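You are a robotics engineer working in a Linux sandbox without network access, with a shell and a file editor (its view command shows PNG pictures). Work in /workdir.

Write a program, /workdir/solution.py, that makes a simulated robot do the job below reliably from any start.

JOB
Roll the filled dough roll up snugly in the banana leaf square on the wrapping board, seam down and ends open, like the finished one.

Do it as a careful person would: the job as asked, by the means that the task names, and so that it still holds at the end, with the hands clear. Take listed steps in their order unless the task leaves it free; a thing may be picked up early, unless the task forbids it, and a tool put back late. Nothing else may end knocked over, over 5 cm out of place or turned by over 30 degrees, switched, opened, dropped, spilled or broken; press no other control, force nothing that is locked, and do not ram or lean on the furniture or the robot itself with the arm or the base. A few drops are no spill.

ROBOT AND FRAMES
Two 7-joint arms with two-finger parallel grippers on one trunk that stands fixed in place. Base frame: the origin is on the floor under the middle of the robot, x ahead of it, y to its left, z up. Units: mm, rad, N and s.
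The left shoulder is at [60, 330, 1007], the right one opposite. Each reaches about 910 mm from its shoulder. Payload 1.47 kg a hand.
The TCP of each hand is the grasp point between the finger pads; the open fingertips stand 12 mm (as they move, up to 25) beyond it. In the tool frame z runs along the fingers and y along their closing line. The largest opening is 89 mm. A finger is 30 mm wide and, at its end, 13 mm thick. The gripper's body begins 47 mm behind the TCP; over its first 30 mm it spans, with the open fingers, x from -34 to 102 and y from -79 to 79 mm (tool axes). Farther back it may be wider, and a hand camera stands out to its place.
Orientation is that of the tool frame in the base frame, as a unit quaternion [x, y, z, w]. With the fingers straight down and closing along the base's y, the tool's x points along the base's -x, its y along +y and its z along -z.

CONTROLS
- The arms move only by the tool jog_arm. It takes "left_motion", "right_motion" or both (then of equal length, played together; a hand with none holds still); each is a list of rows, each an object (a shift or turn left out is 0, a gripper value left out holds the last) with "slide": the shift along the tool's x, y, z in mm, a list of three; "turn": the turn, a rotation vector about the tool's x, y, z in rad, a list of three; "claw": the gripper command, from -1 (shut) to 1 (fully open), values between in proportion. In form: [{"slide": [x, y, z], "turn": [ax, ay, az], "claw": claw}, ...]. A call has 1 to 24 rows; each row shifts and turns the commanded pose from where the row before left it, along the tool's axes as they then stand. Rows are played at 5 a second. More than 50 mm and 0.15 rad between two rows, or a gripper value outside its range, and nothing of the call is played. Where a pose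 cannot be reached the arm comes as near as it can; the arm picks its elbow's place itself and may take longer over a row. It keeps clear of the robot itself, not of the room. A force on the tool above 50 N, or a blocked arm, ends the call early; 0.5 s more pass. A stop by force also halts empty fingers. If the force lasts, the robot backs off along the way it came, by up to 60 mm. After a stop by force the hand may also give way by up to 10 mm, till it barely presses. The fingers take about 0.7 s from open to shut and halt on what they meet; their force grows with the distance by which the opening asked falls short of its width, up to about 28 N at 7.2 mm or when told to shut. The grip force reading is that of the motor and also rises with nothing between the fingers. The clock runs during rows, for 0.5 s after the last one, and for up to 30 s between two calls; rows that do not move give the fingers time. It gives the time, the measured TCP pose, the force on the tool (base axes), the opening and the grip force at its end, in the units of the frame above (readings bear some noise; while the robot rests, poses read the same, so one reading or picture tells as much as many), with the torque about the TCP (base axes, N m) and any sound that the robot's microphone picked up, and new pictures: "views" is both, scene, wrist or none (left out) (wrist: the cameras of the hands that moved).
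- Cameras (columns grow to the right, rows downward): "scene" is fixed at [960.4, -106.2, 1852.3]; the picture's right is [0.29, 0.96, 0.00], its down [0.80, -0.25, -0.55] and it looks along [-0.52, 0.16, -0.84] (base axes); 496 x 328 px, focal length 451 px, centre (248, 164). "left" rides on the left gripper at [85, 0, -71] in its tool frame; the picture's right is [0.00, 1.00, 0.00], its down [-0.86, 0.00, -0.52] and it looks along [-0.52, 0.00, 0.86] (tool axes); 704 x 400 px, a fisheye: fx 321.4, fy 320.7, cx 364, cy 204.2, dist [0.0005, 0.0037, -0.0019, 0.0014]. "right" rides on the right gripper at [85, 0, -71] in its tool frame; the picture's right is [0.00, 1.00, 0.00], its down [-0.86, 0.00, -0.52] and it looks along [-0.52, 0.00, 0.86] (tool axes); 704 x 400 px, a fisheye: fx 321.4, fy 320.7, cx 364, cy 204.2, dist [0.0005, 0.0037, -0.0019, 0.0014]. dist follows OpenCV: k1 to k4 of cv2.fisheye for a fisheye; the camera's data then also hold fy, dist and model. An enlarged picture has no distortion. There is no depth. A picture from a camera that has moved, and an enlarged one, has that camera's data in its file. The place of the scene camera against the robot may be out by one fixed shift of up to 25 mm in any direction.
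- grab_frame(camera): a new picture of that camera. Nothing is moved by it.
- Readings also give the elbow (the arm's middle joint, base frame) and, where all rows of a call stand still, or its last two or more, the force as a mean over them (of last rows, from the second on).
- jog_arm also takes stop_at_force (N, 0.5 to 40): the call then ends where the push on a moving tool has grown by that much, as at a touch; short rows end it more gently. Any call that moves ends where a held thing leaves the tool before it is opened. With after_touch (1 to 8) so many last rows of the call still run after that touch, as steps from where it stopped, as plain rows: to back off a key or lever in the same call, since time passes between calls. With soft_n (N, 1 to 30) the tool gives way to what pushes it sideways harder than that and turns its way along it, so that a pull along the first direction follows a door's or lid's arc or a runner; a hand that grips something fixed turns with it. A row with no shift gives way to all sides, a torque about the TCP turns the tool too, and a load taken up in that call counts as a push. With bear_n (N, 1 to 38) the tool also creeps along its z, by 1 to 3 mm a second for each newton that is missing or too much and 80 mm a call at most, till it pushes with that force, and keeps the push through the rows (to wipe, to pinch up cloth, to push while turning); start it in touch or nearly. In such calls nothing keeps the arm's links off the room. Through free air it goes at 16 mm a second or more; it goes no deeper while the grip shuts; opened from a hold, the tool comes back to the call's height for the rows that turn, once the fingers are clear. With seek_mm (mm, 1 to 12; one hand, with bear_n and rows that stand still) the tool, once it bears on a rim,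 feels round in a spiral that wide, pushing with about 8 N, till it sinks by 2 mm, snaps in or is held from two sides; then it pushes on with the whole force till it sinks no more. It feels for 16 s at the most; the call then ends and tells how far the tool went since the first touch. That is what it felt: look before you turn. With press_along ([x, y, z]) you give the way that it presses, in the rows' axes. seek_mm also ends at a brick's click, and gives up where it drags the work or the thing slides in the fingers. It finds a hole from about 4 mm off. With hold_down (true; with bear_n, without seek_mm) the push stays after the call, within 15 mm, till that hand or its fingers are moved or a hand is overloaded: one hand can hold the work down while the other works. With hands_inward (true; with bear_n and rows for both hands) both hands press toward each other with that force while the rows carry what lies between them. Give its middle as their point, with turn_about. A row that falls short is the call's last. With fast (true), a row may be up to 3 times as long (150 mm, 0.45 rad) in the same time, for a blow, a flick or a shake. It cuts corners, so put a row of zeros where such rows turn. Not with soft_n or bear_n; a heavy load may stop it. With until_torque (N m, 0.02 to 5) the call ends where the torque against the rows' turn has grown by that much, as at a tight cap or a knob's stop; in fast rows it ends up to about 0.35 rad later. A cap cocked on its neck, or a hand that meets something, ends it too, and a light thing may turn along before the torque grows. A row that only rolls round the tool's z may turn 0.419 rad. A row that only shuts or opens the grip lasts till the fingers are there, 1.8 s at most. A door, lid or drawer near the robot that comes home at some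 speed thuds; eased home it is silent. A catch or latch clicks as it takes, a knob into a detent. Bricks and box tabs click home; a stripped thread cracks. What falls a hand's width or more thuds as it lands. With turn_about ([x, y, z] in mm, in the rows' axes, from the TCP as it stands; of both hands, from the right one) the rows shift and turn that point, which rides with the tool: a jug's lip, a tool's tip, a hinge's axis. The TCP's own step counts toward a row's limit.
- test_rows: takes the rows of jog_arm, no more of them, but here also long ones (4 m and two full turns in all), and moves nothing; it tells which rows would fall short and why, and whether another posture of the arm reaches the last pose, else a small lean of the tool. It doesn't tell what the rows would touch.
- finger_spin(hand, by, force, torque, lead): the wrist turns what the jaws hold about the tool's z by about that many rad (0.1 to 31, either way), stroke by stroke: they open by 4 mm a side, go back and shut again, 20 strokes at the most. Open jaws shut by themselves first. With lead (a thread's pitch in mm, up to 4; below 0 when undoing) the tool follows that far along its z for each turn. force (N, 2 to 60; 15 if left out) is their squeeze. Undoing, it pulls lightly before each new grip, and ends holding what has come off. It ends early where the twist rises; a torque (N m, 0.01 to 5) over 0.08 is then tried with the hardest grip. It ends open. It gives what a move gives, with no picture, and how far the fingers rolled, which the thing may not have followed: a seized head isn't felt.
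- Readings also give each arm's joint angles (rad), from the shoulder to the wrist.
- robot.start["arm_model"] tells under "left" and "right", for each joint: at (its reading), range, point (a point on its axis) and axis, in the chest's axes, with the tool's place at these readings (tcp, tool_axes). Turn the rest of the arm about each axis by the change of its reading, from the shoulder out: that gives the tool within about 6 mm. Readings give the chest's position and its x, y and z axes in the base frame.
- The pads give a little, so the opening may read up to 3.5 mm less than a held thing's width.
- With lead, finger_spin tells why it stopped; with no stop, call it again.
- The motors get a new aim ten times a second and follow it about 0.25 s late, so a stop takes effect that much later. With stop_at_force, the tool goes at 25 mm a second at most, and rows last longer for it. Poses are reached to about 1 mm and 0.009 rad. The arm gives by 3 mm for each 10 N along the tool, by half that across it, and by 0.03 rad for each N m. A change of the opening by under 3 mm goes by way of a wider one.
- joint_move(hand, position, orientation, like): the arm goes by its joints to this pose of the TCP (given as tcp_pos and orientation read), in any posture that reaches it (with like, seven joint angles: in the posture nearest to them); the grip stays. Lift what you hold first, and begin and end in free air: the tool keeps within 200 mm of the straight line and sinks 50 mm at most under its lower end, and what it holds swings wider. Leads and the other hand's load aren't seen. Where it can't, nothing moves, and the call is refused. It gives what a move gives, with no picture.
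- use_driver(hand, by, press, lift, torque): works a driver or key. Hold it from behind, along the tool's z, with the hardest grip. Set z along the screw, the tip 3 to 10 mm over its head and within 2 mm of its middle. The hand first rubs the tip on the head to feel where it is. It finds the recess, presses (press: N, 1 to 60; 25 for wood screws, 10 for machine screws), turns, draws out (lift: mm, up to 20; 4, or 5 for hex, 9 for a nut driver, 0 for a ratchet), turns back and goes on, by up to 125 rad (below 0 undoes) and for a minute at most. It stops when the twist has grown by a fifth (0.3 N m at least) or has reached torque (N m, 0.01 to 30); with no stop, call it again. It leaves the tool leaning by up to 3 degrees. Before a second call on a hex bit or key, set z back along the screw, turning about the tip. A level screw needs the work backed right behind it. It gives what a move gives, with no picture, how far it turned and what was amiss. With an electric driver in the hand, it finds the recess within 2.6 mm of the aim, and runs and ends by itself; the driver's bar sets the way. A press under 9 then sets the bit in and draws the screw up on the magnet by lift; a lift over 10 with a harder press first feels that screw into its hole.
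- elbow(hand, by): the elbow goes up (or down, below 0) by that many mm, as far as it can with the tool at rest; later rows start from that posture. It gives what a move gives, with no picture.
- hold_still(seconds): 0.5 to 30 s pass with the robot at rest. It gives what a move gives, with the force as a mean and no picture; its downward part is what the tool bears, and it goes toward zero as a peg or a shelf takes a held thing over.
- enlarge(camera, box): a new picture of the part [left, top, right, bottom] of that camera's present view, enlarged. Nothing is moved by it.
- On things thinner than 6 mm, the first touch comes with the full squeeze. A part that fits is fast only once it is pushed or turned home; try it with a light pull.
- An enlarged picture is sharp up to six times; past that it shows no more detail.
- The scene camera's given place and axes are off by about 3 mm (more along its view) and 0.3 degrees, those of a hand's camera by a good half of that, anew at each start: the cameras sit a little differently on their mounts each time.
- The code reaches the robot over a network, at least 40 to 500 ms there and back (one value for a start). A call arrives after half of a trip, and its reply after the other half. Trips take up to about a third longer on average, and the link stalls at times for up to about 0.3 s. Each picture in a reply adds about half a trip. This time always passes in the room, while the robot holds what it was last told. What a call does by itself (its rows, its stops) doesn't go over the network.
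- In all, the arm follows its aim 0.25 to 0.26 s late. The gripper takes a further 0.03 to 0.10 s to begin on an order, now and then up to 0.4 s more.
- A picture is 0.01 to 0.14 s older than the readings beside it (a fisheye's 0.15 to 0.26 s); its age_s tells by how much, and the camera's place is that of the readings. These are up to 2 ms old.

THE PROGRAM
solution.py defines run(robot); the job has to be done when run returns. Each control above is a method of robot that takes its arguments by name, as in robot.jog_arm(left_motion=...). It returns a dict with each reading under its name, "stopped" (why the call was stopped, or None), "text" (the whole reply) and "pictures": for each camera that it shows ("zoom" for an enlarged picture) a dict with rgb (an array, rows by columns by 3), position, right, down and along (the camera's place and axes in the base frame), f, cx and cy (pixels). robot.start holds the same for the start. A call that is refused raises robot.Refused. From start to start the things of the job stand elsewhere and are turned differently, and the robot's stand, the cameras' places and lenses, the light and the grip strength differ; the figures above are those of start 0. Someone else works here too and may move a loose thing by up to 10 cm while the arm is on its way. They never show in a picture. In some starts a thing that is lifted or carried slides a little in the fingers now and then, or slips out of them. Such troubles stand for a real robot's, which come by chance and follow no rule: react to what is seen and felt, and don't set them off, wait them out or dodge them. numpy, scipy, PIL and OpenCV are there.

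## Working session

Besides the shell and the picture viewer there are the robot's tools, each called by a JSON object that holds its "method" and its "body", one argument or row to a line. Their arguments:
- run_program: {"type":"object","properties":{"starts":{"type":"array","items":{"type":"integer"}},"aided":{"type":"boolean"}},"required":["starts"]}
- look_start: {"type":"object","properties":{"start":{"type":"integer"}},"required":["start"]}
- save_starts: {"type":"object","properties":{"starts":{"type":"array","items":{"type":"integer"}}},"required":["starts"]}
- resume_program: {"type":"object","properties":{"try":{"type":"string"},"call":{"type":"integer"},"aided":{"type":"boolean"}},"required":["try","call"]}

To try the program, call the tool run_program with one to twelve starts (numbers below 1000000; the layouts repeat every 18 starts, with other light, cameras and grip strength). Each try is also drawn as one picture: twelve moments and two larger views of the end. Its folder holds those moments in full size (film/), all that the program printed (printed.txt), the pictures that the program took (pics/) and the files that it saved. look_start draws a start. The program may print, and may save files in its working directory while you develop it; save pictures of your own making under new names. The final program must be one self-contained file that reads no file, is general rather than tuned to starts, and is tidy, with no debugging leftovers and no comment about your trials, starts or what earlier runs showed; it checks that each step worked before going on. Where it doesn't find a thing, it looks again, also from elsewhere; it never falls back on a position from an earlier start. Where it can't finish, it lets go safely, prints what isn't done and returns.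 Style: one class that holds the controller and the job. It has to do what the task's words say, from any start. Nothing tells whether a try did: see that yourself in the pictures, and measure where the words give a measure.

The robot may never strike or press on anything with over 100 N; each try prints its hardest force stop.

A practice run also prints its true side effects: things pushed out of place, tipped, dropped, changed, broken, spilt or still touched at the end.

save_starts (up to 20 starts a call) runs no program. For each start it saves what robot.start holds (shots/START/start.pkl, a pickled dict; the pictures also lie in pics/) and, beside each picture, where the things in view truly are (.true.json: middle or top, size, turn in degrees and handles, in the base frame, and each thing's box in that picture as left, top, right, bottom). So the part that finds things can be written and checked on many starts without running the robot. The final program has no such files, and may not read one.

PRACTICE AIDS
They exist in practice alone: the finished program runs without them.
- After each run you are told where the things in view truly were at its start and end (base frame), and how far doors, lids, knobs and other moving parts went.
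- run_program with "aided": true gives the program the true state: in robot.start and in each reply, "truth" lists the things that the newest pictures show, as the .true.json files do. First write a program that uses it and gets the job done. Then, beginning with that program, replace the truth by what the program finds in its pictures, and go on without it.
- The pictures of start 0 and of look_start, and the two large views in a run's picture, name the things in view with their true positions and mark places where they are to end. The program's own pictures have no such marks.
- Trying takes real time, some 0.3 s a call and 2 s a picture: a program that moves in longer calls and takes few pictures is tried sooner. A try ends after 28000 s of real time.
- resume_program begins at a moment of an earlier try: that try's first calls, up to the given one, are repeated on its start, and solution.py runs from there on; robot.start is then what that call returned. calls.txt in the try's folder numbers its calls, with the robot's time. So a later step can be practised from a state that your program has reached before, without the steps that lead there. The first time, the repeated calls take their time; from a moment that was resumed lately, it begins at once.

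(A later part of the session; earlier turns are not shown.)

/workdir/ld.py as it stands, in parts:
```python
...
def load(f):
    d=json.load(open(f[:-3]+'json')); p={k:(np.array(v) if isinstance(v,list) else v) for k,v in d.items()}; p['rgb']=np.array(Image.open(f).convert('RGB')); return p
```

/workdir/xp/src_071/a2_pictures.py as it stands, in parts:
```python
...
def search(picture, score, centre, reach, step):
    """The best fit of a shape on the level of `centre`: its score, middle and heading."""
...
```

{"method": "run_program", "body": {
  "starts": [1,10,3,9,13,6,7,17,48,0,12,14],
  "aided": true
}}

```text
start 1: the program ran to its end; ended at 374 s after 179 calls; force stops 0; side effects: none; picture: runs/072_start1/film.png
truly, at the start (base frame, mm): banana leaf square middle [646.0, 17.0, 818.0]; filled dough roll middle [462.0, 147.0, 813.0], turned 34.0 degrees; blue saucer middle [463.0, 186.0, 808.0], turned 139.0 degrees; wrapping board middle [648.0, 19.0, 809.0], turned -41.0 degrees; starch tub lid middle [728.0, 233.0, 897.0], turned 135.0 degrees; steel mixing bowl middle [651.0, 438.0, 845.0], turned 135.0 degrees; starch tub middle [728.0, 233.0, 850.0], turned 135.0 degrees; finished leaf roll middle [817.0, -166.0, 815.0], turned -53.0 degrees; white saucer middle [817.0, -166.0, 808.0], turned 135.0 degrees
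truly, at the end (base frame, mm): banana leaf square middle [622.0, -16.0, 829.0]; filled dough roll middle [620.0, -17.0, 827.0], turned -41.0 degrees; blue saucer middle [463.0, 186.0, 808.0], turned 139.0 degrees; wrapping board middle [648.0, 19.0, 809.0], turned -41.0 degrees; starch tub lid middle [728.0, 233.0, 897.0], turned 135.0 degrees; starch tub middle [728.0, 233.0, 850.0], turned 135.0 degrees; finished leaf roll middle [817.0, -166.0, 815.0], turned -53.0 degrees; white saucer middle [817.0, -166.0, 808.0], turned 135.0 degrees; steel mixing bowl middle [651.0, 438.0, 845.0], turned 135.0 degrees; bean tub lid middle [824.0, 350.0, 897.0], turned 135.0 degrees; bean tub middle [824.0, 350.0, 850.0], turned 135.0 degrees
variant {'REFOLD': 1}
   refused 0 hover the right arm found no way
cal [-0.4 -2.2  0. ]
long 91.5 dv -2
overh t148 c 72.4 (-20 -59 -1) (85 -60 6) (-18 55 -1) (86 54 4) top 34 D [72.3 -0.8  9. ] y1 t6
A flap has sprung back; folding both again.
long 89.6 dv -1
long 89.3 dv -1
overh t224 c 72.7 (-18 -59 -5) (85 -60 6) (-15 57 -5) (87 55 10) top 34 D [72.3 -0.8  9. ] y1 t6
let (44 -60 7) (102 -62 16) (48 55 11) (107 52 14) top 19 D [72.3 -0.8  9. ] y1 t6
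   w 26.0 13.6
grip   t284 (52 -60 3) (103 -60 0) (52 53 6) (104 54 0) top 23 D [71.5 -2.9  9. ] y0 t16
   lifted True 26.0 13.3
hang (-67 -61 5) (-21 -61 -5) (-67 52 7) (-21 53 -7) top 26 D [-49.   -3.6  12. ] y0 t16
roll t327 32..69 (32 -61 3) (69 -62 5) (30 53 13) (70 55 7) top 25 D [50.2 -2.9  9. ] y0 t10
roll t370 31..69 (32 -61 8) (69 -62 5) (30 52 13) (70 55 7) top 24 D [50.2 -2.9  9. ] y0 t9
The roll lies closed on the board, seam down.

start 10: the program ran to its end; ended at 838 s after 584 calls; force stops 0; side effects: none; picture: runs/072_start10/film.png
truly, at the start (base frame, mm): banana leaf square middle [435.0, -150.0, 818.0]; filled dough roll middle [384.0, 150.0, 813.0], turned 57.0 degrees; wrapping board middle [438.0, -150.0, 809.0], turned -106.0 degrees; blue saucer middle [406.0, 137.0, 808.0], turned 89.0 degrees; finished leaf roll middle [410.0, -395.0, 815.0], turned -98.0 degrees; starch tub lid middle [630.0, -50.0, 897.0], turned 90.0 degrees; white saucer middle [410.0, -395.0, 808.0], turned 90.0 degrees; starch tub middle [630.0, -50.0, 850.0], turned 90.0 degrees
truly, at the end (base frame, mm): banana leaf square middle [412.0, -136.0, 826.0]; filled dough roll middle [407.0, -142.0, 827.0], turned 79.0 degrees; wrapping board middle [438.0, -150.0, 809.0], turned -106.0 degrees; starch tub lid middle [630.0, -50.0, 897.0], turned 90.0 degrees; starch tub middle [630.0, -50.0, 850.0], turned 90.0 degrees; finished leaf roll middle [410.0, -395.0, 815.0], turned -98.0 degrees; white saucer middle [410.0, -395.0, 808.0], turned 90.0 degrees; blue saucer middle [406.0, 137.0, 808.0], turned 89.0 degrees; bean tub lid middle [780.0, -35.0, 897.0], turned 90.0 degrees; bean tub middle [780.0, -35.0, 850.0], turned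 90.0 degrees
variant {'REFOLD': 1}
cal [-0.3  0.7  0. ]
long 89.7 dv 3
overh t172 c 70.9 (-22 -55 -2) (84 -59 11) (-16 60 -1) (89 55 4) top 32 D [72.  -1.1  9. ] y0 t7
A flap has sprung back; folding both again.
long 88.7 dv 4
long 88.4 dv 2
overh t239 c 71.8 (-19 -55 -6) (107 -60 13) (-14 60 -6) (105 54 20) top 22 D [72.  -1.1  9. ] y1 t7
A flap has sprung back; folding both again.
long 88.3 dv 2
long 88.5 dv 3
overh t280 c 72.3 (-20 -54 -6) (107 -61 12) (-13 60 -5) (106 55 20) top 22 D [73.  -0.8  9. ] y1 t7
A flap has sprung back; folding both again.
long 88.0 dv 3
long 88.3 dv 3
overh t322 c 71.5 (-20 -54 -7) (104 -59 17) (-14 61 -6) (103 56 19) top 23 D [71.7 -0.2  9. ] y1 t7
A flap has sprung back; folding both again.
long 88.1 dv 3
long 88.4 dv 6
Beginning anew: the flaps do not stay on the dough.
   STOP t439 stopped in row 3 (right hand): the held thing left the tool; the comma move go
   STOP t441 stopped in row 1 (right hand): the held thing left the tool; the comma move go
long 69.2 dv -0
overh t480 c 71.2 (5 -56 15) (83 -58 11) (3 58 7) (86 57 9) top 31 D [69.1  0.3  9. ] y0 t11
let (6 -57 14) (98 -58 7) (2 58 6) (85 56 9) top 22 D [72.2  0.2  9. ] y0 t5
A flap has sprung back; folding both again.
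Beginning anew: the leaf has not turned with the dough.
   STOP t808 stopped in row 4 (right hand): the held thing left the tool; the comma move carry
   hold? False 22.1 0.1 stopped in row 4 (right hand): the held thing left the tool; t 808.6
   hold? False 22.1 0.1 stopped in row 4 (right hand): the held thing left the tool; t 808.6
The dough is not in the hand; looking for it again.
The dough is not rolled up in the leaf: the dough and the leaf could not be laid out.

start 3: the program ran to its end; ended at 836 s after 493 calls; force stops 0; side effects: none; picture: runs/072_start3/film.png
truly, at the start (base frame, mm): banana leaf square middle [662.0, -61.0, 818.0]; filled dough roll middle [514.0, 119.0, 813.0], turned 112.0 degrees; blue saucer middle [489.0, 130.0, 808.0], turned 115.0 degrees; wrapping board middle [664.0, -59.0, 809.0], turned -44.0 degrees; starch tub lid middle [728.0, 163.0, 897.0], turned 135.0 degrees
truly, at the end (base frame, mm): banana leaf square middle [678.0, -67.0, 827.0]; filled dough roll middle [697.0, -80.0, 827.0], turned 55.0 degrees; wrapping board middle [664.0, -59.0, 809.0], turned -44.0 degrees; finished leaf roll middle [817.0, -237.0, 815.0], turned -53.0 degrees; white saucer middle [817.0, -237.0, 808.0], turned 135.0 degrees
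variant {'REFOLD': 1}
cal [ 0.5 -1.1  0. ]
long 96.3 dv -0
overh t160 c 72.9 (-24 -58 -4) (86 -59 8) (-23 57 -3) (89 55 4) top 32 D [73.1 -1.9  9. ] y0 t4
A flap has sprung back; folding both again.
long 94.4 dv -1
long 94.4 dv -1
overh t229 c 73.5 (-23 -58 -8) (124 -59 12) (-19 56 -8) (125 55 13) top 13 D [73.9 -1.2  9. ] y1 t3
A flap has sprung back; folding both again.
long 94.3 dv -1
long 94.2 dv -1
overh t274 c 72.9 (-22 -59 -8) (124 -60 12) (-21 56 -9) (124 55 13) top 13 D [73.1 -1.9  9. ] y1 t4
A flap has sprung back; folding both again.
long 94.3 dv -1
long 94.3 dv -1
overh t319 c 73.1 (-23 -58 -8) (124 -60 12) (-20 57 -9) (124 55 13) top 13 D [73.1 -1.9  9. ] y0 t4
A flap has sprung back; folding both again.
long 94.1 dv -1
long 94.2 dv -1
Beginning anew: the flaps do not stay on the dough.
long 89.1 dv -4
overh t486 c 73.0 (-15 -61 7) (88 -60 11) (-17 53 5) (88 55 10) top 32 D [73.1  0.2  9. ] y1 t4
let (-12 -61 15) (105 -61 8) (-16 53 12) (86 54 7) top 20 D [75.2 -0.6  9. ] y2 t1
A flap has sprung back; folding both again.
long 88.0 dv -4
long 85.6 dv -2
overh t559 c 71.6 (-12 -60 16) (97 -58 12) (-15 56 13) (93 56 7) top 25 D [73.8  0.8  9. ] y2 t1
let (-11 -61 16) (107 -58 5) (-15 54 13) (93 55 8) top 28 D [73.8  0.8  9. ] y2 t1
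A flap has sprung back; folding both again.
long 87.0 dv -3
long 87.8 dv 7
overh t632 c 72.0 (-20 -50 16) (91 -59 11) (-12 64 13) (96 56 6) top 27 D [71.   2.3  9. ] y-3 t1
let (-14 -49 26) (94 -60 9) (-6 65 22) (96 54 10) top 26 D [72.4  2.3  9. ] y-5 t2
A flap has sprung back; folding both again.
long 81.2 dv 9
long 83.9 dv 9
overh t705 c 69.5 (-16 -48 26) (88 -59 10) (-8 67 22) (95 55 8) top 26 D [69.6  2.3  9. ] y-5 t0
let (-9 -54 28) (100 -60 6) (-6 60 24) (96 54 8) top 28 D [72.4  0.9  9. ] y-2 t1
A flap has sprung back; folding both again.
long 78.2 dv 3
Beginning anew: the leaf has not turned with the dough.
   STOP t814 out of reach move look_from
   REACH right [-58.  13.  33.]
   STOP t815 out of reach move look_from
   REACH right [-58.  13.  33.]
The dough is not rolled up in the leaf: the dough is not to be seen.

start 9: the program ran to its end; ended at 357 s after 188 calls; force stops 0; side effects: none; picture: runs/072_start9/film.png
truly, at the start (base frame, mm): banana leaf square middle [615.0, -148.0, 818.0]; filled dough roll middle [461.0, 132.0, 813.0], turned 16.0 degrees; blue saucer middle [468.0, 86.0, 808.0], turned 129.0 degrees; starch tub lid middle [693.0, 57.0, 897.0], turned 135.0 degrees; steel mixing bowl middle [615.0, 262.0, 845.0], turned 135.0 degrees; wrapping board middle [617.0, -146.0, 809.0], turned -47.0 degrees; starch tub middle [693.0, 57.0, 850.0], turned 135.0 degrees; bean tub lid middle [788.0, 173.0, 897.0], turned 135.0 degrees; bean tub middle [788.0, 173.0, 850.0], turned 135.0 degrees; soup spoon middle [760.0, 350.0, 809.0], turned 139.0 degrees
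truly, at the end (base frame, mm): banana leaf square middle [584.0, -174.0, 829.0]; filled dough roll middle [585.0, -175.0, 827.0], turned -47.0 degrees; blue saucer middle [468.0, 86.0, 808.0], turned 129.0 degrees; wrapping board middle [617.0, -146.0, 809.0], turned -47.0 degrees; starch tub lid middle [693.0, 57.0, 897.0], turned 135.0 degrees; starch tub middle [693.0, 57.0, 850.0], turned 135.0 degrees; finished leaf roll middle [781.0, -343.0, 815.0], turned -53.0 degrees; white saucer middle [781.0, -343.0, 808.0], turned 135.0 degrees; steel mixing bowl middle [615.0, 262.0, 845.0], turned 135.0 degrees; bean tub lid middle [788.0, 173.0, 897.0], turned 135.0 degrees; bean tub middle [788.0, 173.0, 850.0], turned 135.0 degrees
variant {'REFOLD': 1}
cal [-0.6  0.3  0. ]
nudged
long 90.5 dv 6
overh t151 c 72.3 (-22 -51 -2) (85 -59 10) (-13 64 0) (90 55 7) top 31 D [72.  -1.2  9. ] y0 t2
A flap has sprung back; folding both again.
long 88.0 dv 7
long 88.1 dv 6
overh t220 c 72.1 (-21 -51 -6) (83 -60 12) (-11 64 -4) (90 55 5) top 31 D [72.  -1.2  9. ] y0 t2
let (44 -57 9) (101 -61 11) (52 58 12) (110 53 11) top 19 D [72.  -1.2  9. ] y0 t1
   w 26.3 17.6
grip   t269 (55 -56 8) (111 -53 0) (49 57 8) (112 61 0) top 26 D [72.7 -0.4  9. ] y1 t2
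   lifted True 26.3 17.2
hang (-65 -58 5) (-20 -54 -18) (-69 57 5) (-22 61 -17) top 24 D [-49.  -2.   7.] y0 t2
   touch [50. -4.  8.]
roll t312 33..68 (34 -58 6) (65 -60 9) (30 57 9) (70 62 5) top 25 D [52.9 -1.2  9. ] y0 t1
roll t355 33..67 (34 -58 6) (65 -60 9) (30 57 9) (70 62 6) top 24 D [52.9 -1.2  9. ] y0 t1
The roll lies closed on the board, seam down.

start 13: the program ran to its end; ended at 408 s after 209 calls; force stops 0; side effects: none; picture: runs/072_start13/film.png
truly, at the start (base frame, mm): banana leaf square middle [607.0, -158.0, 818.0]; filled dough roll middle [445.0, 24.0, 813.0], turned 174.0 degrees; blue saucer middle [440.0, 69.0, 808.0], turned 112.0 degrees; starch tub lid middle [693.0, 57.0, 897.0], turned 135.0 degrees; steel mixing bowl middle [615.0, 262.0, 845.0], turned 135.0 degrees; starch tub middle [693.0, 57.0, 850.0], turned 135.0 degrees; wrapping board middle [609.0, -156.0, 809.0], turned -51.0 degrees
truly, at the end (base frame, mm): banana leaf square middle [581.0, -187.0, 830.0]; filled dough roll middle [578.0, -188.0, 827.0], turned 129.0 degrees; blue saucer middle [440.0, 69.0, 808.0], turned 112.0 degrees; wrapping board middle [609.0, -156.0, 809.0], turned -51.0 degrees; starch tub lid middle [693.0, 57.0, 897.0], turned 135.0 degrees; starch tub middle [693.0, 57.0, 850.0], turned 135.0 degrees; finished leaf roll middle [781.0, -343.0, 815.0], turned -53.0 degrees; white saucer middle [781.0, -343.0, 808.0], turned 135.0 degrees; steel mixing bowl middle [615.0, 262.0, 845.0], turned 135.0 degrees; bean tub lid middle [788.0, 173.0, 897.0], turned 135.0 degrees; bean tub middle [788.0, 173.0, 850.0], turned 135.0 degrees
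variant {'REFOLD': 1}
cal [-0.5 -0.1  0. ]
nudged
long 90.4 dv -3
overh t183 c 71.7 (-18 -61 -1) (86 -60 6) (-20 54 -1) (85 55 5) top 33 D [71.4 -0.7  9. ] y2 t4
A flap has sprung back; folding both again.
long 88.4 dv -3
long 88.0 dv -3
overh t256 c 72.2 (-16 -61 -4) (87 -60 6) (-15 54 -5) (85 55 4) top 32 D [72.1 -1.3  9. ] y2 t4
let (47 -61 6) (101 -62 9) (46 54 10) (105 52 10) top 19 D [72.1 -1.3  9. ] y2 t4
   w 23.4 4.2
grip   t314 (61 -62 10) (112 -62 1) (59 52 18) (115 53 0) top 29 D [78.7 -2.8 10. ] y-2 t22
   lifted False 23.4 4.2
The roll is not well in the hand; gripping it again.
   w 26.9 10.6
grip   t321 (56 -63 12) (106 -61 0) (53 51 13) (106 51 0) top 28 D [70.2 -3.7 11. ] y0 t13
   lifted True 26.5 11.1
hang (-61 -63 16) (-18 -62 -9) (-64 51 16) (-14 50 -6) top 32 D [-47.   -3.9  15. ] y0 t13
roll t363 35..69 (37 -62 17) (69 -64 5) (34 52 16) (72 52 8) top 31 D [51.8 -4.2  9. ] y0 t8
roll t405 35..69 (36 -62 23) (69 -64 5) (33 52 16) (72 52 8) top 30 D [51.8 -4.2  9. ] y0 t8
The roll lies closed on the board, seam down.

start 6: the program ran to its end; ended at 316 s after 166 calls; force stops 0; side effects: none; picture: runs/072_start6/film.png
truly, at the start (base frame, mm): banana leaf square middle [628.0, -74.0, 818.0]; filled dough roll middle [356.0, 176.0, 808.0], turned -162.0 degrees; blue saucer middle [435.0, 74.0, 808.0], turned 135.0 degrees; wrapping board middle [630.0, -72.0, 809.0], turned -47.0 degrees; starch tub lid middle [693.0, 127.0, 897.0], turned 135.0 degrees; steel mixing bowl middle [615.0, 332.0, 845.0], turned 135.0 degrees; starch tub middle [693.0, 127.0, 850.0], turned 135.0 degrees; finished leaf roll middle [781.0, -272.0, 815.0], turned -53.0 degrees; white saucer middle [781.0, -272.0, 808.0], turned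 135.0 degrees
truly, at the end (base frame, mm): banana leaf square middle [600.0, -104.0, 829.0]; filled dough roll middle [600.0, -106.0, 828.0], turned 133.0 degrees; blue saucer middle [435.0, 74.0, 808.0], turned 135.0 degrees; wrapping board middle [630.0, -72.0, 809.0], turned -47.0 degrees; starch tub lid middle [693.0, 127.0, 897.0], turned 135.0 degrees; starch tub middle [693.0, 127.0, 850.0], turned 135.0 degrees; finished leaf roll middle [781.0, -272.0, 815.0], turned -53.0 degrees; white saucer middle [781.0, -272.0, 808.0], turned 135.0 degrees; steel mixing bowl middle [615.0, 332.0, 845.0], turned 135.0 degrees; bean tub lid middle [788.0, 244.0, 897.0], turned 135.0 degrees; bean tub middle [788.0, 244.0, 850.0], turned 135.0 degrees
variant {'DROP': 1}
cal [-1.1  0.2  0. ]
long 89.8 dv 1
overh t163 c 69.6 (-22 -56 -2) (83 -58 6) (-19 59 -1) (85 56 5) top 31 D [69.8 -1.9  9. ] y0 t4
let (45 -58 10) (101 -57 11) (44 57 7) (102 57 11) top 20 D [69.8 -1.9  9. ] y0 t5
   w 24.2 10.4
grip   t211 (58 -58 13) (112 -55 0) (53 56 17) (109 60 0) top 28 D [73.3 -2.5 10. ] y-3 t26
   lifted False 24.2 10.4
The roll is not well in the hand; gripping it again.
   w 26.2 17.7
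grip   t218 (57 -60 14) (101 -58 0) (42 52 12) (102 55 0) top 28 D [68.4 -3.4 12. ] y0 t15
drop   t225 (58 -60 9) (109 -60 3) (52 53 11) (112 55 8) top 30 D [72.7 -4.6 10. ] y-1 t23
   lifted False 19.7 0.3
The roll is not well in the hand; gripping it again.
   w 26.0 13.3
grip   t231 (58 -60 10) (101 -61 0) (49 54 11) (107 53 0) top 33 D [70.6 -4.  10. ] y0 t21
   lifted True 26.0 13.3
hang (-63 -61 13) (-21 -63 -8) (-69 53 7) (-16 52 -10) top 29 D [-49.6  -6.8   7. ] y0 t21
roll t271 35..68 (36 -60 14) (66 -61 7) (30 53 12) (71 53 6) top 30 D [51.6 -6.8 10. ] y0 t16
roll t313 35..68 (34 -60 13) (67 -61 6) (31 53 12) (70 54 6) top 28 D [51.5 -5.4 10. ] y0 t16
The roll lies closed on the board, seam down.

start 7: the program ran to its end; ended at 310 s after 173 calls; force stops 0; side effects: none; picture: runs/072_start7/film.png
truly, at the start (base frame, mm): banana leaf square middle [615.0, -92.0, 818.0]; filled dough roll middle [498.0, 108.0, 813.0], turned 114.0 degrees; blue saucer middle [455.0, 86.0, 808.0], turned 137.0 degrees; starch tub lid middle [693.0, 127.0, 897.0], turned 135.0 degrees; steel mixing bowl middle [615.0, 332.0, 845.0], turned 135.0 degrees; wrapping board middle [617.0, -90.0, 809.0], turned -42.0 degrees; starch tub middle [693.0, 127.0, 850.0], turned 135.0 degrees; bean tub lid middle [788.0, 244.0, 897.0], turned 135.0 degrees; bean tub middle [788.0, 244.0, 850.0], turned 135.0 degrees
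truly, at the end (base frame, mm): banana leaf square middle [592.0, -125.0, 830.0]; filled dough roll middle [590.0, -126.0, 827.0], turned -41.0 degrees; blue saucer middle [455.0, 86.0, 808.0], turned 137.0 degrees; wrapping board middle [617.0, -90.0, 809.0], turned -42.0 degrees; starch tub lid middle [693.0, 127.0, 897.0], turned 135.0 degrees; starch tub middle [693.0, 127.0, 850.0], turned 135.0 degrees; finished leaf roll middle [781.0, -272.0, 815.0], turned -53.0 degrees; white saucer middle [781.0, -272.0, 808.0], turned 135.0 degrees; steel mixing bowl middle [615.0, 332.0, 845.0], turned 135.0 degrees; bean tub lid middle [788.0, 244.0, 897.0], turned 135.0 degrees; bean tub middle [788.0, 244.0, 850.0], turned 135.0 degrees
variant {'DROP': 1}
cal [-0.5 -0.2 -0. ]
nudged
long 92.3 dv -3
overh t159 c 70.6 (-22 -60 -2) (83 -60 7) (-21 55 -2) (86 54 9) top 34 D [70.4 -1.4  9. ] y1 t8
let (44 -60 8) (100 -60 13) (43 55 8) (101 54 13) top 20 D [71.1 -2.2  9. ] y1 t7
   w 24.5 8.8
grip   t209 (56 -60 16) (113 -60 0) (54 53 12) (112 56 0) top 30 D [74.6 -3.1 10. ] y-2 t33
   lifted False 24.5 8.8
The roll is not well in the hand; gripping it again.
   w 26.4 13.7
grip   t215 (51 -59 21) (103 -62 0) (51 52 5) (112 52 0) top 32 D [71.  -3.6 10. ] y0 t14
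drop   t221 (54 -61 17) (115 -62 2) (51 51 8) (115 53 1) top 28 D [70.9 -5.   9. ] y1 t13
   lifted False 22.4 0.1
The roll is not well in the hand; gripping it again.
   w 26.4 15.0
grip   t228 (56 -62 20) (102 -63 0) (48 49 4) (110 52 0) top 34 D [70.9 -5.  10. ] y1 t15
   lifted True 26.4 14.4
hang (-60 -64 20) (-21 -64 -10) (-68 49 3) (-10 50 -10) top 33 D [-46.   -6.4  10. ] y2 t15
roll t266 34..68 (35 -62 16) (69 -63 11) (30 51 6) (68 54 7) top 29 D [51.2 -3.9  9. ] y1 t9
roll t307 34..67 (33 -60 15) (68 -63 12) (30 52 5) (67 55 8) top 29 D [50.5 -3.2  9. ] y1 t4
The roll lies closed on the board, seam down.

start 17: the program ran to its end; ended at 291 s after 161 calls; force stops 0; side effects: none; picture: runs/072_start17/film.png
truly, at the start (base frame, mm): banana leaf square middle [532.0, -34.0, 818.0]; filled dough roll middle [369.0, 200.0, 813.0], turned -43.0 degrees; wrapping board middle [534.0, -32.0, 809.0], turned -45.0 degrees; blue saucer middle [369.0, 200.0, 808.0], turned 137.0 degrees; finished leaf roll middle [710.0, -202.0, 815.0], turned -53.0 degrees; white saucer middle [711.0, -202.0, 808.0], turned 135.0 degrees; starch tub lid middle [622.0, 198.0, 897.0], turned 135.0 degrees; starch tub middle [622.0, 198.0, 850.0], turned 135.0 degrees; steel mixing bowl middle [544.0, 403.0, 845.0], turned 135.0 degrees
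truly, at the end (base frame, mm): banana leaf square middle [514.0, -9.0, 828.0]; filled dough roll middle [519.0, -17.0, 827.0], turned -143.0 degrees; finished leaf roll middle [710.0, -202.0, 815.0], turned -53.0 degrees; white saucer middle [711.0, -202.0, 808.0], turned 135.0 degrees; wrapping board middle [534.0, -32.0, 809.0], turned -45.0 degrees; steel mixing bowl middle [544.0, 403.0, 845.0], turned 135.0 degrees
variant {'DROP': 1}
cal [0.3 0.  0. ]
long 93.6 dv -0
overh t123 c 73.0 (-22 -58 -2) (87 -60 8) (-20 57 -1) (87 54 10) top 33 D [74.1 -0.7  9. ] y1 t7
A flap has sprung back; folding both again.
long 34.4 dv -2
Beginning anew: the leaf has not turned with the dough.
Beginning anew: the dough is not to be seen.
The dough is not rolled up in the leaf: the dough is not to be seen.

start 48: the program ran to its end; ended at 300 s after 133 calls; force stops 0; side effects: none; picture: runs/072_start48/film.png
truly, at the start (base frame, mm): banana leaf square middle [590.0, -64.0, 818.0]; filled dough roll middle [419.0, 151.0, 813.0], turned -136.0 degrees; blue saucer middle [388.0, 143.0, 808.0], turned 127.0 degrees; wrapping board middle [592.0, -61.0, 809.0], turned -43.0 degrees; starch tub lid middle [658.0, 163.0, 897.0], turned 135.0 degrees; finished leaf roll middle [746.0, -237.0, 815.0], turned -53.0 degrees; white saucer middle [746.0, -237.0, 808.0], turned 135.0 degrees; starch tub middle [658.0, 163.0, 850.0], turned 135.0 degrees; steel mixing bowl middle [580.0, 368.0, 845.0], turned 135.0 degrees
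truly, at the end (base frame, mm): banana leaf square middle [563.0, -95.0, 829.0]; filled dough roll middle [562.0, -95.0, 827.0], turned 138.0 degrees; blue saucer middle [388.0, 143.0, 808.0], turned 127.0 degrees; wrapping board middle [592.0, -61.0, 809.0], turned -43.0 degrees; starch tub lid middle [658.0, 163.0, 897.0], turned 135.0 degrees; starch tub middle [658.0, 163.0, 850.0], turned 135.0 degrees; finished leaf roll middle [746.0, -237.0, 815.0], turned -53.0 degrees; white saucer middle [746.0, -237.0, 808.0], turned 135.0 degrees; steel mixing bowl middle [580.0, 368.0, 845.0], turned 135.0 degrees; bean tub lid middle [753.0, 279.0, 897.0], turned 135.0 degrees; bean tub middle [753.0, 279.0, 850.0], turned 135.0 degrees
variant {}
cal [-0.6 -0.2  0. ]
long 90.7 dv -0
overh t152 c 71.1 (-20 -58 -2) (87 -60 11) (-19 58 -1) (88 55 11) top 26 D [71.3 -0.5  9. ] y1 t3
let (44 -59 8) (101 -62 12) (46 56 9) (105 54 13) top 19 D [71.3 -0.5  9. ] y1 t2
   w 26.8 14.0
grip   t208 (59 -59 9) (109 -58 0) (50 55 10) (113 57 0) top 27 D [72.  -1.2 10. ] y0 t11
   lifted True 26.8 13.5
hang (-61 -60 15) (-22 -59 -18) (-65 54 8) (-18 55 -18) top 27 D [-46.2  -2.5   9. ] y0 t12
roll t253 33..68 (36 -60 13) (67 -61 5) (31 55 10) (70 57 5) top 26 D [51.4 -1.3  9. ] y0 t7
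roll t297 32..67 (35 -59 12) (67 -61 4) (30 54 10) (70 57 5) top 25 D [51.4 -1.3  9. ] y1 t7
The roll lies closed on the board, seam down.

start 0: the program ran to its end; ended at 280 s after 133 calls; force stops 0; side effects: none; picture: runs/072_start0/film.png
truly, at the start (base frame, mm): banana leaf square middle [597.0, 21.0, 818.0]; filled dough roll middle [439.0, 258.0, 813.0], turned -118.0 degrees; blue saucer middle [428.0, 241.0, 808.0], turned 124.0 degrees; starch tub lid middle [658.0, 233.0, 897.0], turned 135.0 degrees; starch tub middle [658.0, 233.0, 850.0], turned 135.0 degrees; steel mixing bowl middle [580.0, 438.0, 845.0], turned 135.0 degrees; wrapping board middle [599.0, 23.0, 809.0], turned -45.0 degrees; bean tub lid middle [753.0, 350.0, 897.0], turned 135.0 degrees
truly, at the end (base frame, mm): banana leaf square middle [569.0, -9.0, 829.0]; filled dough roll middle [568.0, -10.0, 827.0], turned 136.0 degrees; blue saucer middle [428.0, 241.0, 808.0], turned 124.0 degrees; wrapping board middle [599.0, 23.0, 809.0], turned -45.0 degrees; starch tub lid middle [658.0, 233.0, 897.0], turned 135.0 degrees; starch tub middle [658.0, 233.0, 850.0], turned 135.0 degrees; finished leaf roll middle [746.0, -166.0, 815.0], turned -53.0 degrees; white saucer middle [746.0, -166.0, 808.0], turned 135.0 degrees; steel mixing bowl middle [580.0, 438.0, 845.0], turned 135.0 degrees; bean tub lid middle [753.0, 350.0, 897.0], turned 135.0 degrees; bean tub middle [753.0, 350.0, 850.0], turned 135.0 degrees
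variant {}
cal [-0.  -0.2 -0. ]
long 92.7 dv 1
overh t141 c 72.3 (-22 -55 -2) (85 -60 11) (-18 60 -1) (88 55 10) top 33 D [72.6 -0.1  9. ] y1 t8
let (50 -60 9) (113 -62 5) (56 55 14) (116 53 7) top 21 D [74.7 -0.9  9. ] y2 t4
   w 26.7 16.1
grip   t193 (60 -61 8) (114 -55 1) (50 54 11) (110 58 0) top 26 D [73.3 -2.3 10. ] y1 t7
   lifted True 26.7 16.2
hang (-60 -61 5) (-17 -57 -18) (-68 53 7) (-18 57 -15) top 23 D [-48.4  -3.3   7. ] y1 t8
roll t235 33..67 (37 -61 15) (69 -62 9) (29 54 13) (69 58 5) top 26 D [51.3 -2.9  9. ] y1 t3
roll t277 32..67 (36 -60 15) (69 -62 9) (29 54 12) (69 58 5) top 25 D [51.3 -2.9  9. ] y1 t3
The roll lies closed on the board, seam down.

start 12: the program ran to its end; ended at 277 s after 133 calls; force stops 0; side effects: none; picture: runs/072_start12/film.png
truly, at the start (base frame, mm): banana leaf square middle [590.0, -64.0, 818.0]; filled dough roll middle [419.0, 151.0, 813.0], turned -136.0 degrees; steel mixing bowl middle [580.0, 368.0, 845.0], turned 135.0 degrees; starch tub lid middle [658.0, 163.0, 897.0], turned 135.0 degrees; starch tub middle [658.0, 163.0, 850.0], turned 135.0 degrees; blue saucer middle [388.0, 143.0, 808.0], turned 127.0 degrees; bean tub lid middle [753.0, 279.0, 897.0], turned 135.0 degrees; bean tub middle [753.0, 279.0, 850.0], turned 135.0 degrees; soup spoon middle [725.0, 456.0, 809.0], turned 139.0 degrees; wrapping board middle [592.0, -61.0, 809.0], turned -43.0 degrees
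truly, at the end (base frame, mm): banana leaf square middle [566.0, -98.0, 830.0]; filled dough roll middle [564.0, -97.0, 827.0], turned 137.0 degrees; blue saucer middle [388.0, 143.0, 808.0], turned 127.0 degrees; wrapping board middle [592.0, -61.0, 809.0], turned -43.0 degrees; starch tub lid middle [658.0, 163.0, 897.0], turned 135.0 degrees; starch tub middle [658.0, 163.0, 850.0], turned 135.0 degrees; finished leaf roll middle [746.0, -237.0, 815.0], turned -53.0 degrees; white saucer middle [746.0, -237.0, 808.0], turned 135.0 degrees; steel mixing bowl middle [580.0, 368.0, 845.0], turned 135.0 degrees; bean tub lid middle [753.0, 279.0, 897.0], turned 135.0 degrees; bean tub middle [753.0, 279.0, 850.0], turned 135.0 degrees
variant {}
cal [-3.2  1.5  0. ]
long 90.8 dv 3
overh t140 c 72.5 (-23 -55 -2) (85 -63 9) (-14 60 0) (89 52 6) top 31 D [72.4 -2.3  9. ] y-1 t1
let (45 -59 11) (103 -63 10) (52 55 10) (109 52 9) top 19 D [72.4 -2.3  9. ] y-1 t1
   w 26.7 13.9
grip   t191 (60 -61 11) (109 -59 0) (51 54 9) (114 56 0) top 30 D [73.8 -2.3  9. ] y0 t11
   lifted True 26.3 13.8
hang (-61 -60 10) (-23 -59 -17) (-66 54 5) (-18 56 -18) top 28 D [-47.9  -2.9   8. ] y0 t13
roll t232 32..66 (35 -61 14) (64 -64 10) (30 53 9) (68 57 12) top 27 D [50.5 -2.3  9. ] y0 t4
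roll t274 32..66 (34 -61 14) (64 -64 10) (30 53 8) (68 57 12) top 27 D [50.5 -2.3  9. ] y0 t4
The roll lies closed on the board, seam down.

start 14: the program ran to its end; ended at 348 s after 155 calls; force stops 0; side effects: none; picture: runs/072_start14/film.png
truly, at the start (base frame, mm): banana leaf square middle [666.0, -33.0, 818.0]; filled dough roll middle [390.0, 218.0, 808.0], turned -123.0 degrees; blue saucer middle [441.0, 132.0, 808.0], turned 121.0 degrees; steel mixing bowl middle [651.0, 368.0, 845.0], turned 135.0 degrees; starch tub lid middle [728.0, 163.0, 897.0], turned 135.0 degrees; starch tub middle [728.0, 163.0, 850.0], turned 135.0 degrees
truly, at the end (base frame, mm): banana leaf square middle [634.0, -62.0, 828.0]; filled dough roll middle [634.0, -62.0, 827.0], turned -50.0 degrees; blue saucer middle [441.0, 132.0, 808.0], turned 121.0 degrees; wrapping board middle [668.0, -32.0, 809.0], turned -52.0 degrees; starch tub lid middle [728.0, 163.0, 897.0], turned 135.0 degrees; starch tub middle [728.0, 163.0, 850.0], turned 135.0 degrees; steel mixing bowl middle [651.0, 368.0, 845.0], turned 135.0 degrees; finished leaf roll middle [817.0, -237.0, 815.0], turned -53.0 degrees; white saucer middle [817.0, -237.0, 808.0], turned 135.0 degrees; bean tub lid middle [824.0, 279.0, 897.0], turned 135.0 degrees; bean tub middle [824.0, 279.0, 850.0], turned 135.0 degrees
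variant {}
cal [-1.1  0.7  0. ]
hold [-3.  2.  0.] 68.0
   STOP t57 stopped in row 9 (right hand): the held thing left the tool; the comma move carry
   hold? False 67.6 0.0 stopped in row 9 (right hand): the held thing left the tool; t 57.3
   hold? False 67.6 0.0 stopped in row 9 (right hand): the held thing left the tool; t 57.3
The dough is not in the hand; looking for it again.
long 91.3 dv -1
overh t194 c 70.7 (-22 -58 -3) (84 -60 12) (-20 57 -2) (88 55 10) top 33 D [71.9 -1.1  9. ] y1 t9
let (49 -59 13) (109 -58 11) (46 55 11) (106 56 11) top 20 D [71.9 -1.1  9. ] y2 t8
   w 26.4 10.9
grip   t258 (56 -60 8) (115 -54 0) (50 53 5) (113 57 0) top 25 D [72.1 -2.5  9. ] y1 t16
   lifted True 26.4 9.5
hang (-61 -60 5) (-12 -53 -18) (-67 55 1) (-13 59 -14) top 23 D [-47.7  -1.1   7. ] y1 t16
roll t301 29..66 (35 -60 11) (68 -61 10) (27 53 8) (66 58 13) top 24 D [52.1 -2.  10. ] y1 t11
roll t345 29..66 (34 -60 11) (68 -61 10) (27 53 9) (66 58 14) top 24 D [52.1 -2.   9. ] y2 t10
The roll lies closed on the board, seam down.
```

```bash
cd /workdir; python3 - <<'E'
import glob,pickle,numpy as np
from PIL import Image,ImageDraw
fs=[]
for r,n0,n in (('17',0,8),('10',1,6),('3',1,6)):
    g=sorted(glob.glob('runs/072_start%s/k*.pkl'%r)); i=[k for k,f in enumerate(g) if 'overh' in f][0]; fs+=g[i-1+n0:i-1+n0+n]
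per=4; W=1880//per; H=W*3//4; N=Image.new('RGB',(W*per,H*-(-len(fs)//per)))
for i,f in enumerate(fs):
    d=pickle.load(open(f,'rb')); im=d['pic']['rgb']; im=im[40:400,150:630]
    m=Image.fromarray(np.clip(255*(im/255*1.2)**.8,0,255).astype('u1')).resize((W,H),Image.LANCZOS); ImageDraw.Draw(m).text((3,3),f[5:],fill=(255,0,255)); N.paste(m,(i%per*W,i//per*H))
    T={t:d['truth'].get(t) for t in d['truth']}; t=T.get('banana leaf square')
    if t:
        y=d['yaw']; R=np.array([[np.cos(y),np.sin(y),0],[-np.sin(y),np.cos(y),0],[0,0,1]]); P=[R@(np.array(c)-d['origin']) for c in t['corners']]
        print(f[5:],' '.join('(%.0f %.0f %.0f)'%tuple(p) for p in sorted(P,key=lambda p:(p[1]>0,p[0]))),t['top_z']-818)
N.save('m.png')
E
```

```text
072_start17/k09_dough_on_leaf.pkl (-22 -58 -2) (93 -61 45) (-20 57 -1) (92 54 35) 47.0
072_start17/k10_overh.pkl (-22 -58 -2) (87 -60 8) (-20 57 -1) (87 54 10) 33.0
072_start17/k11_down.pkl (50 -60 8) (128 -61 5) (51 55 7) (130 54 8) 20.0
072_start17/k12_reopen.pkl (50 -60 8) (128 -61 5) (51 55 7) (130 54 8) 20.0
072_start17/k13_dough_on_leaf.pkl (48 -60 0) (130 -61 5) (53 56 1) (133 53 8) 23.0
072_start17/k14_dough_on_leaf.pkl (52 -59 1) (103 -60 47) (56 56 1) (102 55 50) 50.0
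072_start17/k15_survey.pkl (52 -59 0) (133 -61 4) (56 56 0) (135 53 6) 35.0
072_start17/k16_survey.pkl (52 -64 0) (133 -65 4) (56 52 0) (135 48 6) 35.0
072_start10/k18_overh.pkl (-22 -55 -2) (84 -59 11) (-16 60 -1) (89 55 4) 32.0
072_start10/k19_down.pkl (47 -58 14) (104 -54 20) (46 57 2) (101 61 16) 25.0
072_start10/k20_reopen.pkl (-20 -53 -7) (124 -61 19) (-13 61 -5) (123 53 30) 30.0
072_start10/k21_dough_on_leaf.pkl (-20 -53 -7) (124 -61 19) (-13 61 -5) (123 53 30) 30.0
072_start10/k22_dough_on_leaf.pkl (-19 -55 -6) (110 -60 0) (-14 60 -5) (109 54 14) 14.0
072_start10/k23_overh.pkl (-19 -55 -6) (107 -60 13) (-14 60 -6) (105 54 20) 22.0
072_start3/k14_overh.pkl (-24 -58 -4) (86 -59 8) (-23 57 -3) (89 55 4) 32.0
072_start3/k15_down.pkl (43 -59 13) (103 -59 17) (45 56 1) (104 56 14) 23.0
072_start3/k16_reopen.pkl (-23 -58 -8) (124 -60 12) (-20 57 -9) (124 55 13) 13.0
072_start3/k17_dough_on_leaf.pkl (-23 -58 -8) (124 -60 12) (-20 57 -9) (124 55 13) 13.0
072_start3/k18_dough_on_leaf.pkl (-23 -58 -8) (124 -59 12) (-19 56 -8) (125 55 13) 13.0
072_start3/k19_overh.pkl (-23 -58 -8) (124 -59 12) (-19 56 -8) (125 55 13) 13.0
```

View /workdir/m.png

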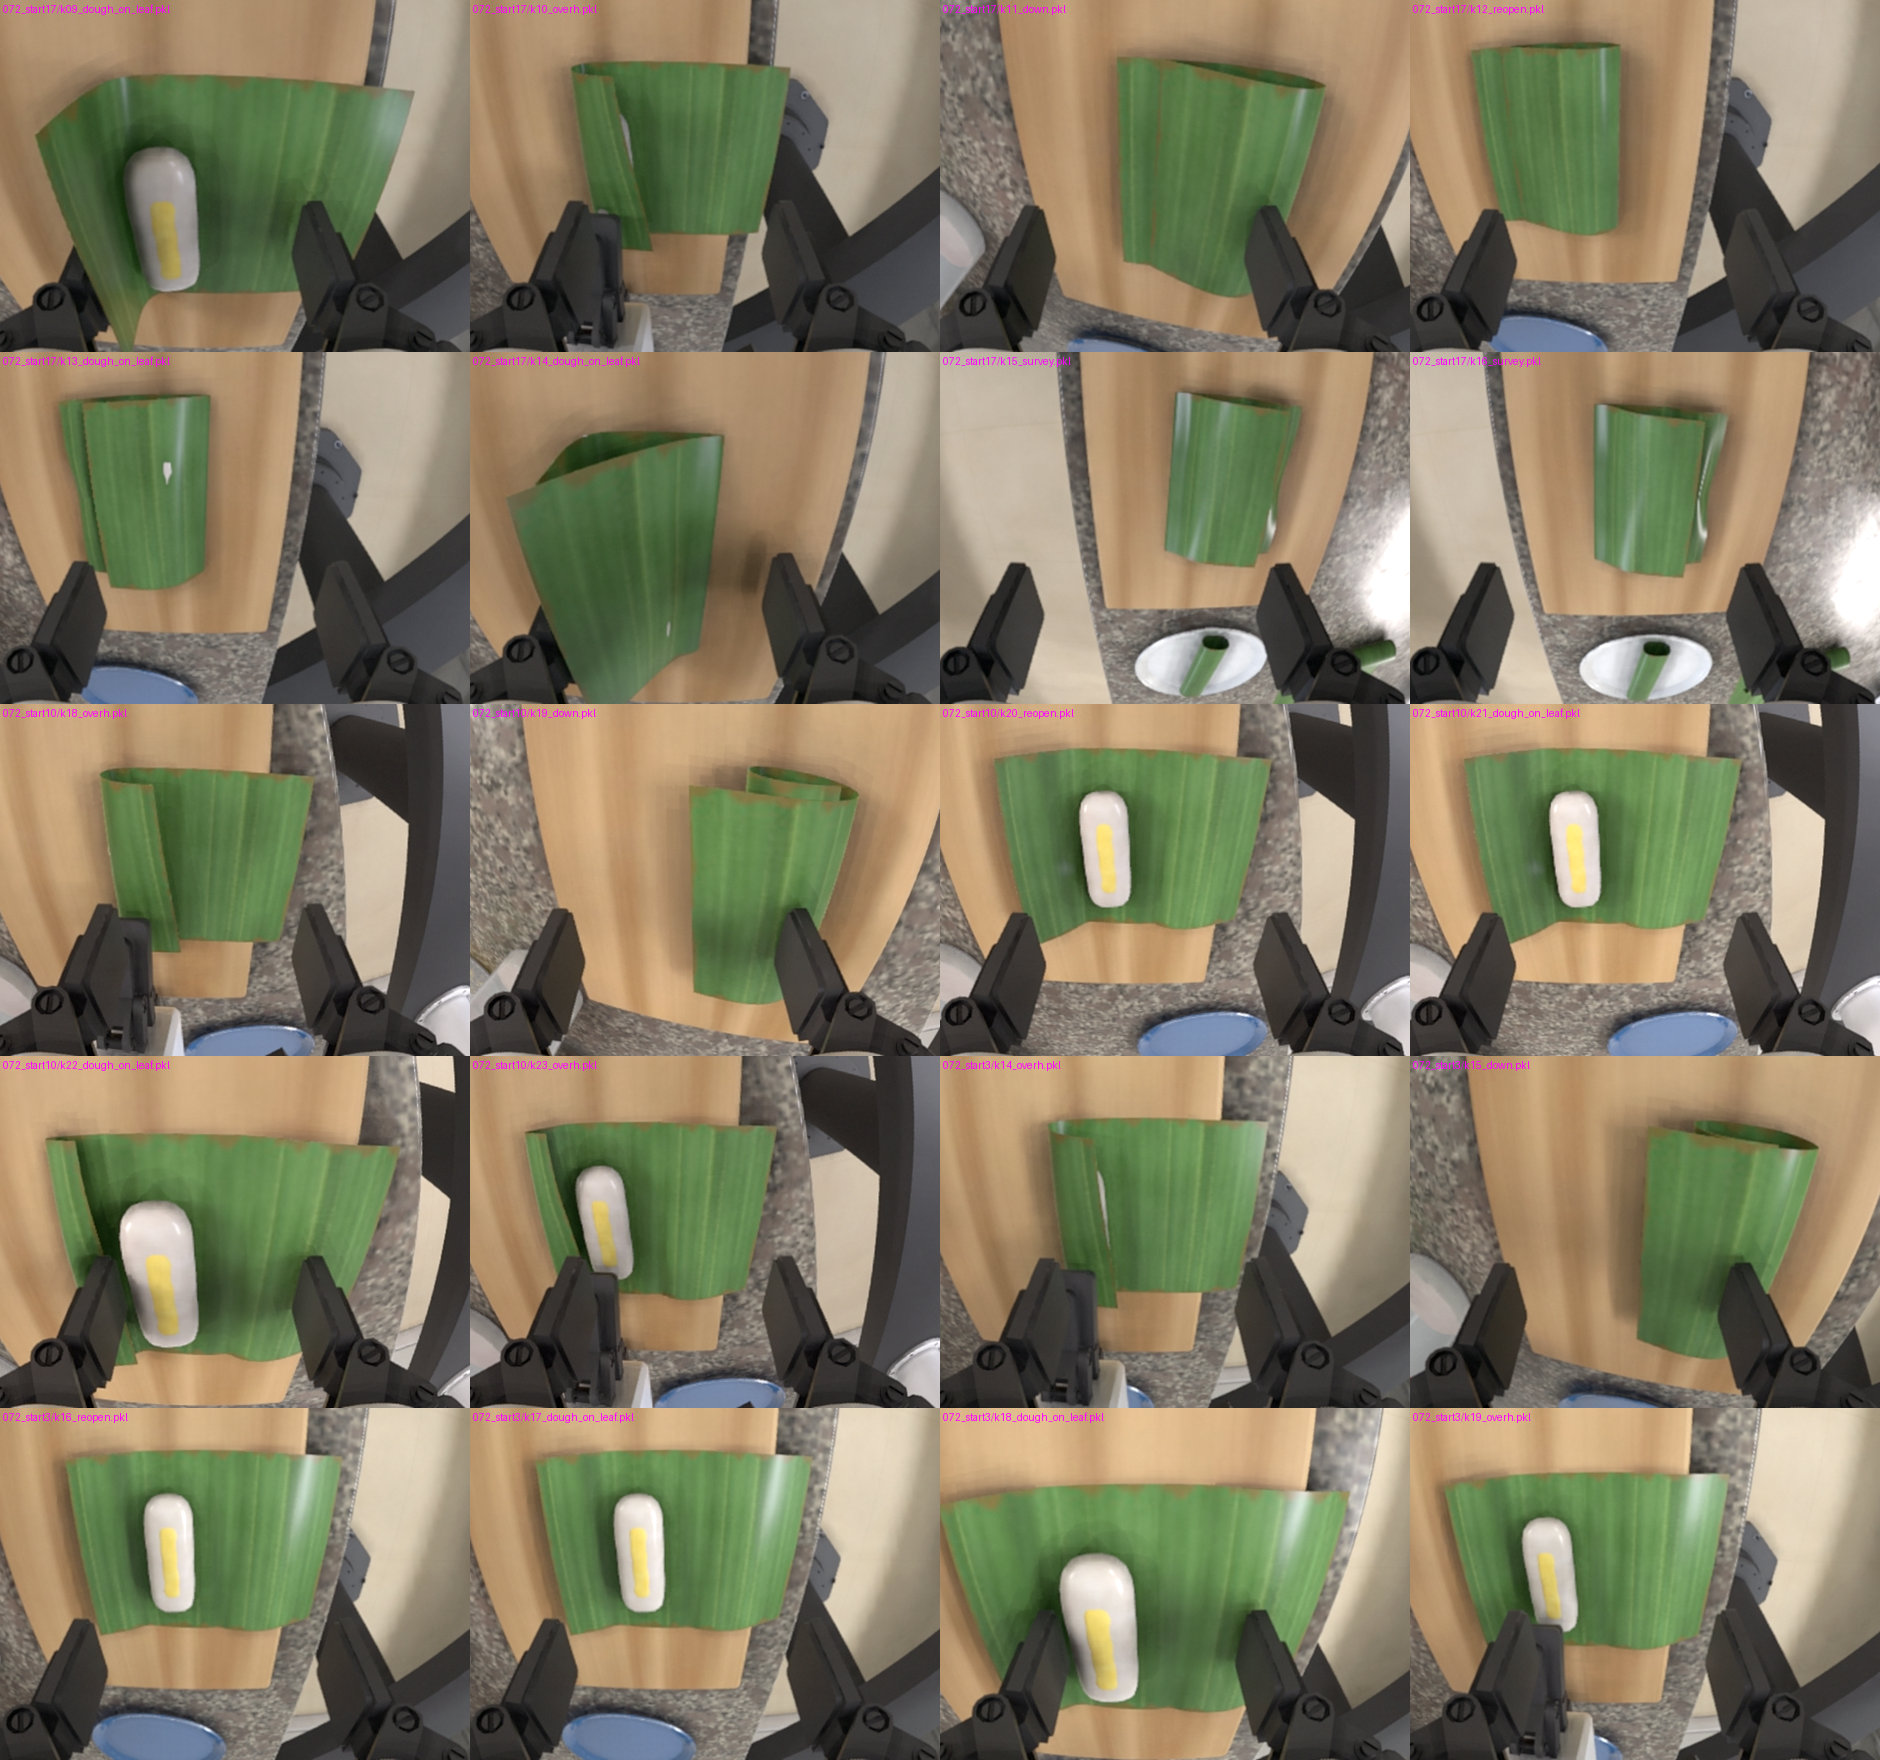

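```bash
cd /workdir; python3 - <<'E'
import glob,re,numpy as np
out=[]
def cs(l): return np.array([[float(x) for x in m] for m in re.findall(r'\((-?\d+) (-?\d+) (-?\d+)\)',l)])
def D(l):
    m=re.search(r'D \[\s*([-\d.]+)\s+([-\d.]+)\s+([-\d.]+)',l); return float(m[1]) if m else np.nan
for f in sorted(glob.glob('runs/0[567]*/printed.txt')):
    L=open(f).read().split('\n'); n=f.split('/')[1]
    if int(n[:3])<57: continue
    o=[l for l in L if l.startswith(('overh','kept'))]
    if not o or len(cs(o[0]))<4: continue
    C=cs(o[0]); lg=D(o[0])-(C[0,0]+C[2,0])/2
    i=L.index(o[0]); rest=L[i+1:]
    let=[l for l in rest if l.startswith('let')]; gr=[l for l in rest if l.startswith('grip')]; ro=[l for l in rest if l.startswith('roll')]
    tail=lambda l:(cs(l)[[1,3],0]-D(l)).round() if len(cs(l))==4 else ''
    top=re.search(r'top (\d+)',o[0])[1]
    msg=[l[:42] for l in rest if l.startswith(('A flap','The free','Beginning','SETBACK','The roll lies'))]
    out.append((lg,'%-12s long %.0f top %s let %s grip %s roll %s %s'%(n,lg,top,tail(let[0]) if let else '',tail(gr[0]) if gr else '',[re.search(r'(-?\d+\.\.\d+)',l)[1] for l in ro if '..' in l][:2],msg[:2])))
for o in sorted(out): 
    if o[0]<89.5 or o[0]>98: print(o[1])
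print(len(out), np.histogram([o[0] for o in out],np.arange(80,108,2)))
E
```

```text
066_start41  long 84 top 26 let  grip  roll [] []
061_start12  long 87 top 38 let [53. 38.] grip [59. 47.] roll [] ['SETBACK the roll slipped from the fingers']
057_start6   long 87 top 37 let [66. 42.] grip  roll [] ['SETBACK the roll has come open']
061_start33  long 88 top 34 let [41. 29.] grip  roll [] ['SETBACK the fingers missed the roll']
060_start30  long 89 top 38 let [59. 44.] grip  roll [] []
062_start3   long 89 top 29 let [38. 32.] grip [36. 37.] roll [] ['SETBACK end']
059_start0   long 89 top 28 let [43. 39.] grip  roll [] ['SETBACK the fingers missed the roll']
062_start16  long 89 top 30 let [41. 36.] grip [43. 42.] roll [] ['SETBACK end']
105 (array([ 0,  1,  0,  3,  8, 37, 32,  6, 18,  0,  0,  0,  0]), array([ 80,  82,  84,  86,  88,  90,  92,  94,  96,  98, 100, 102, 104,
       106]))
```

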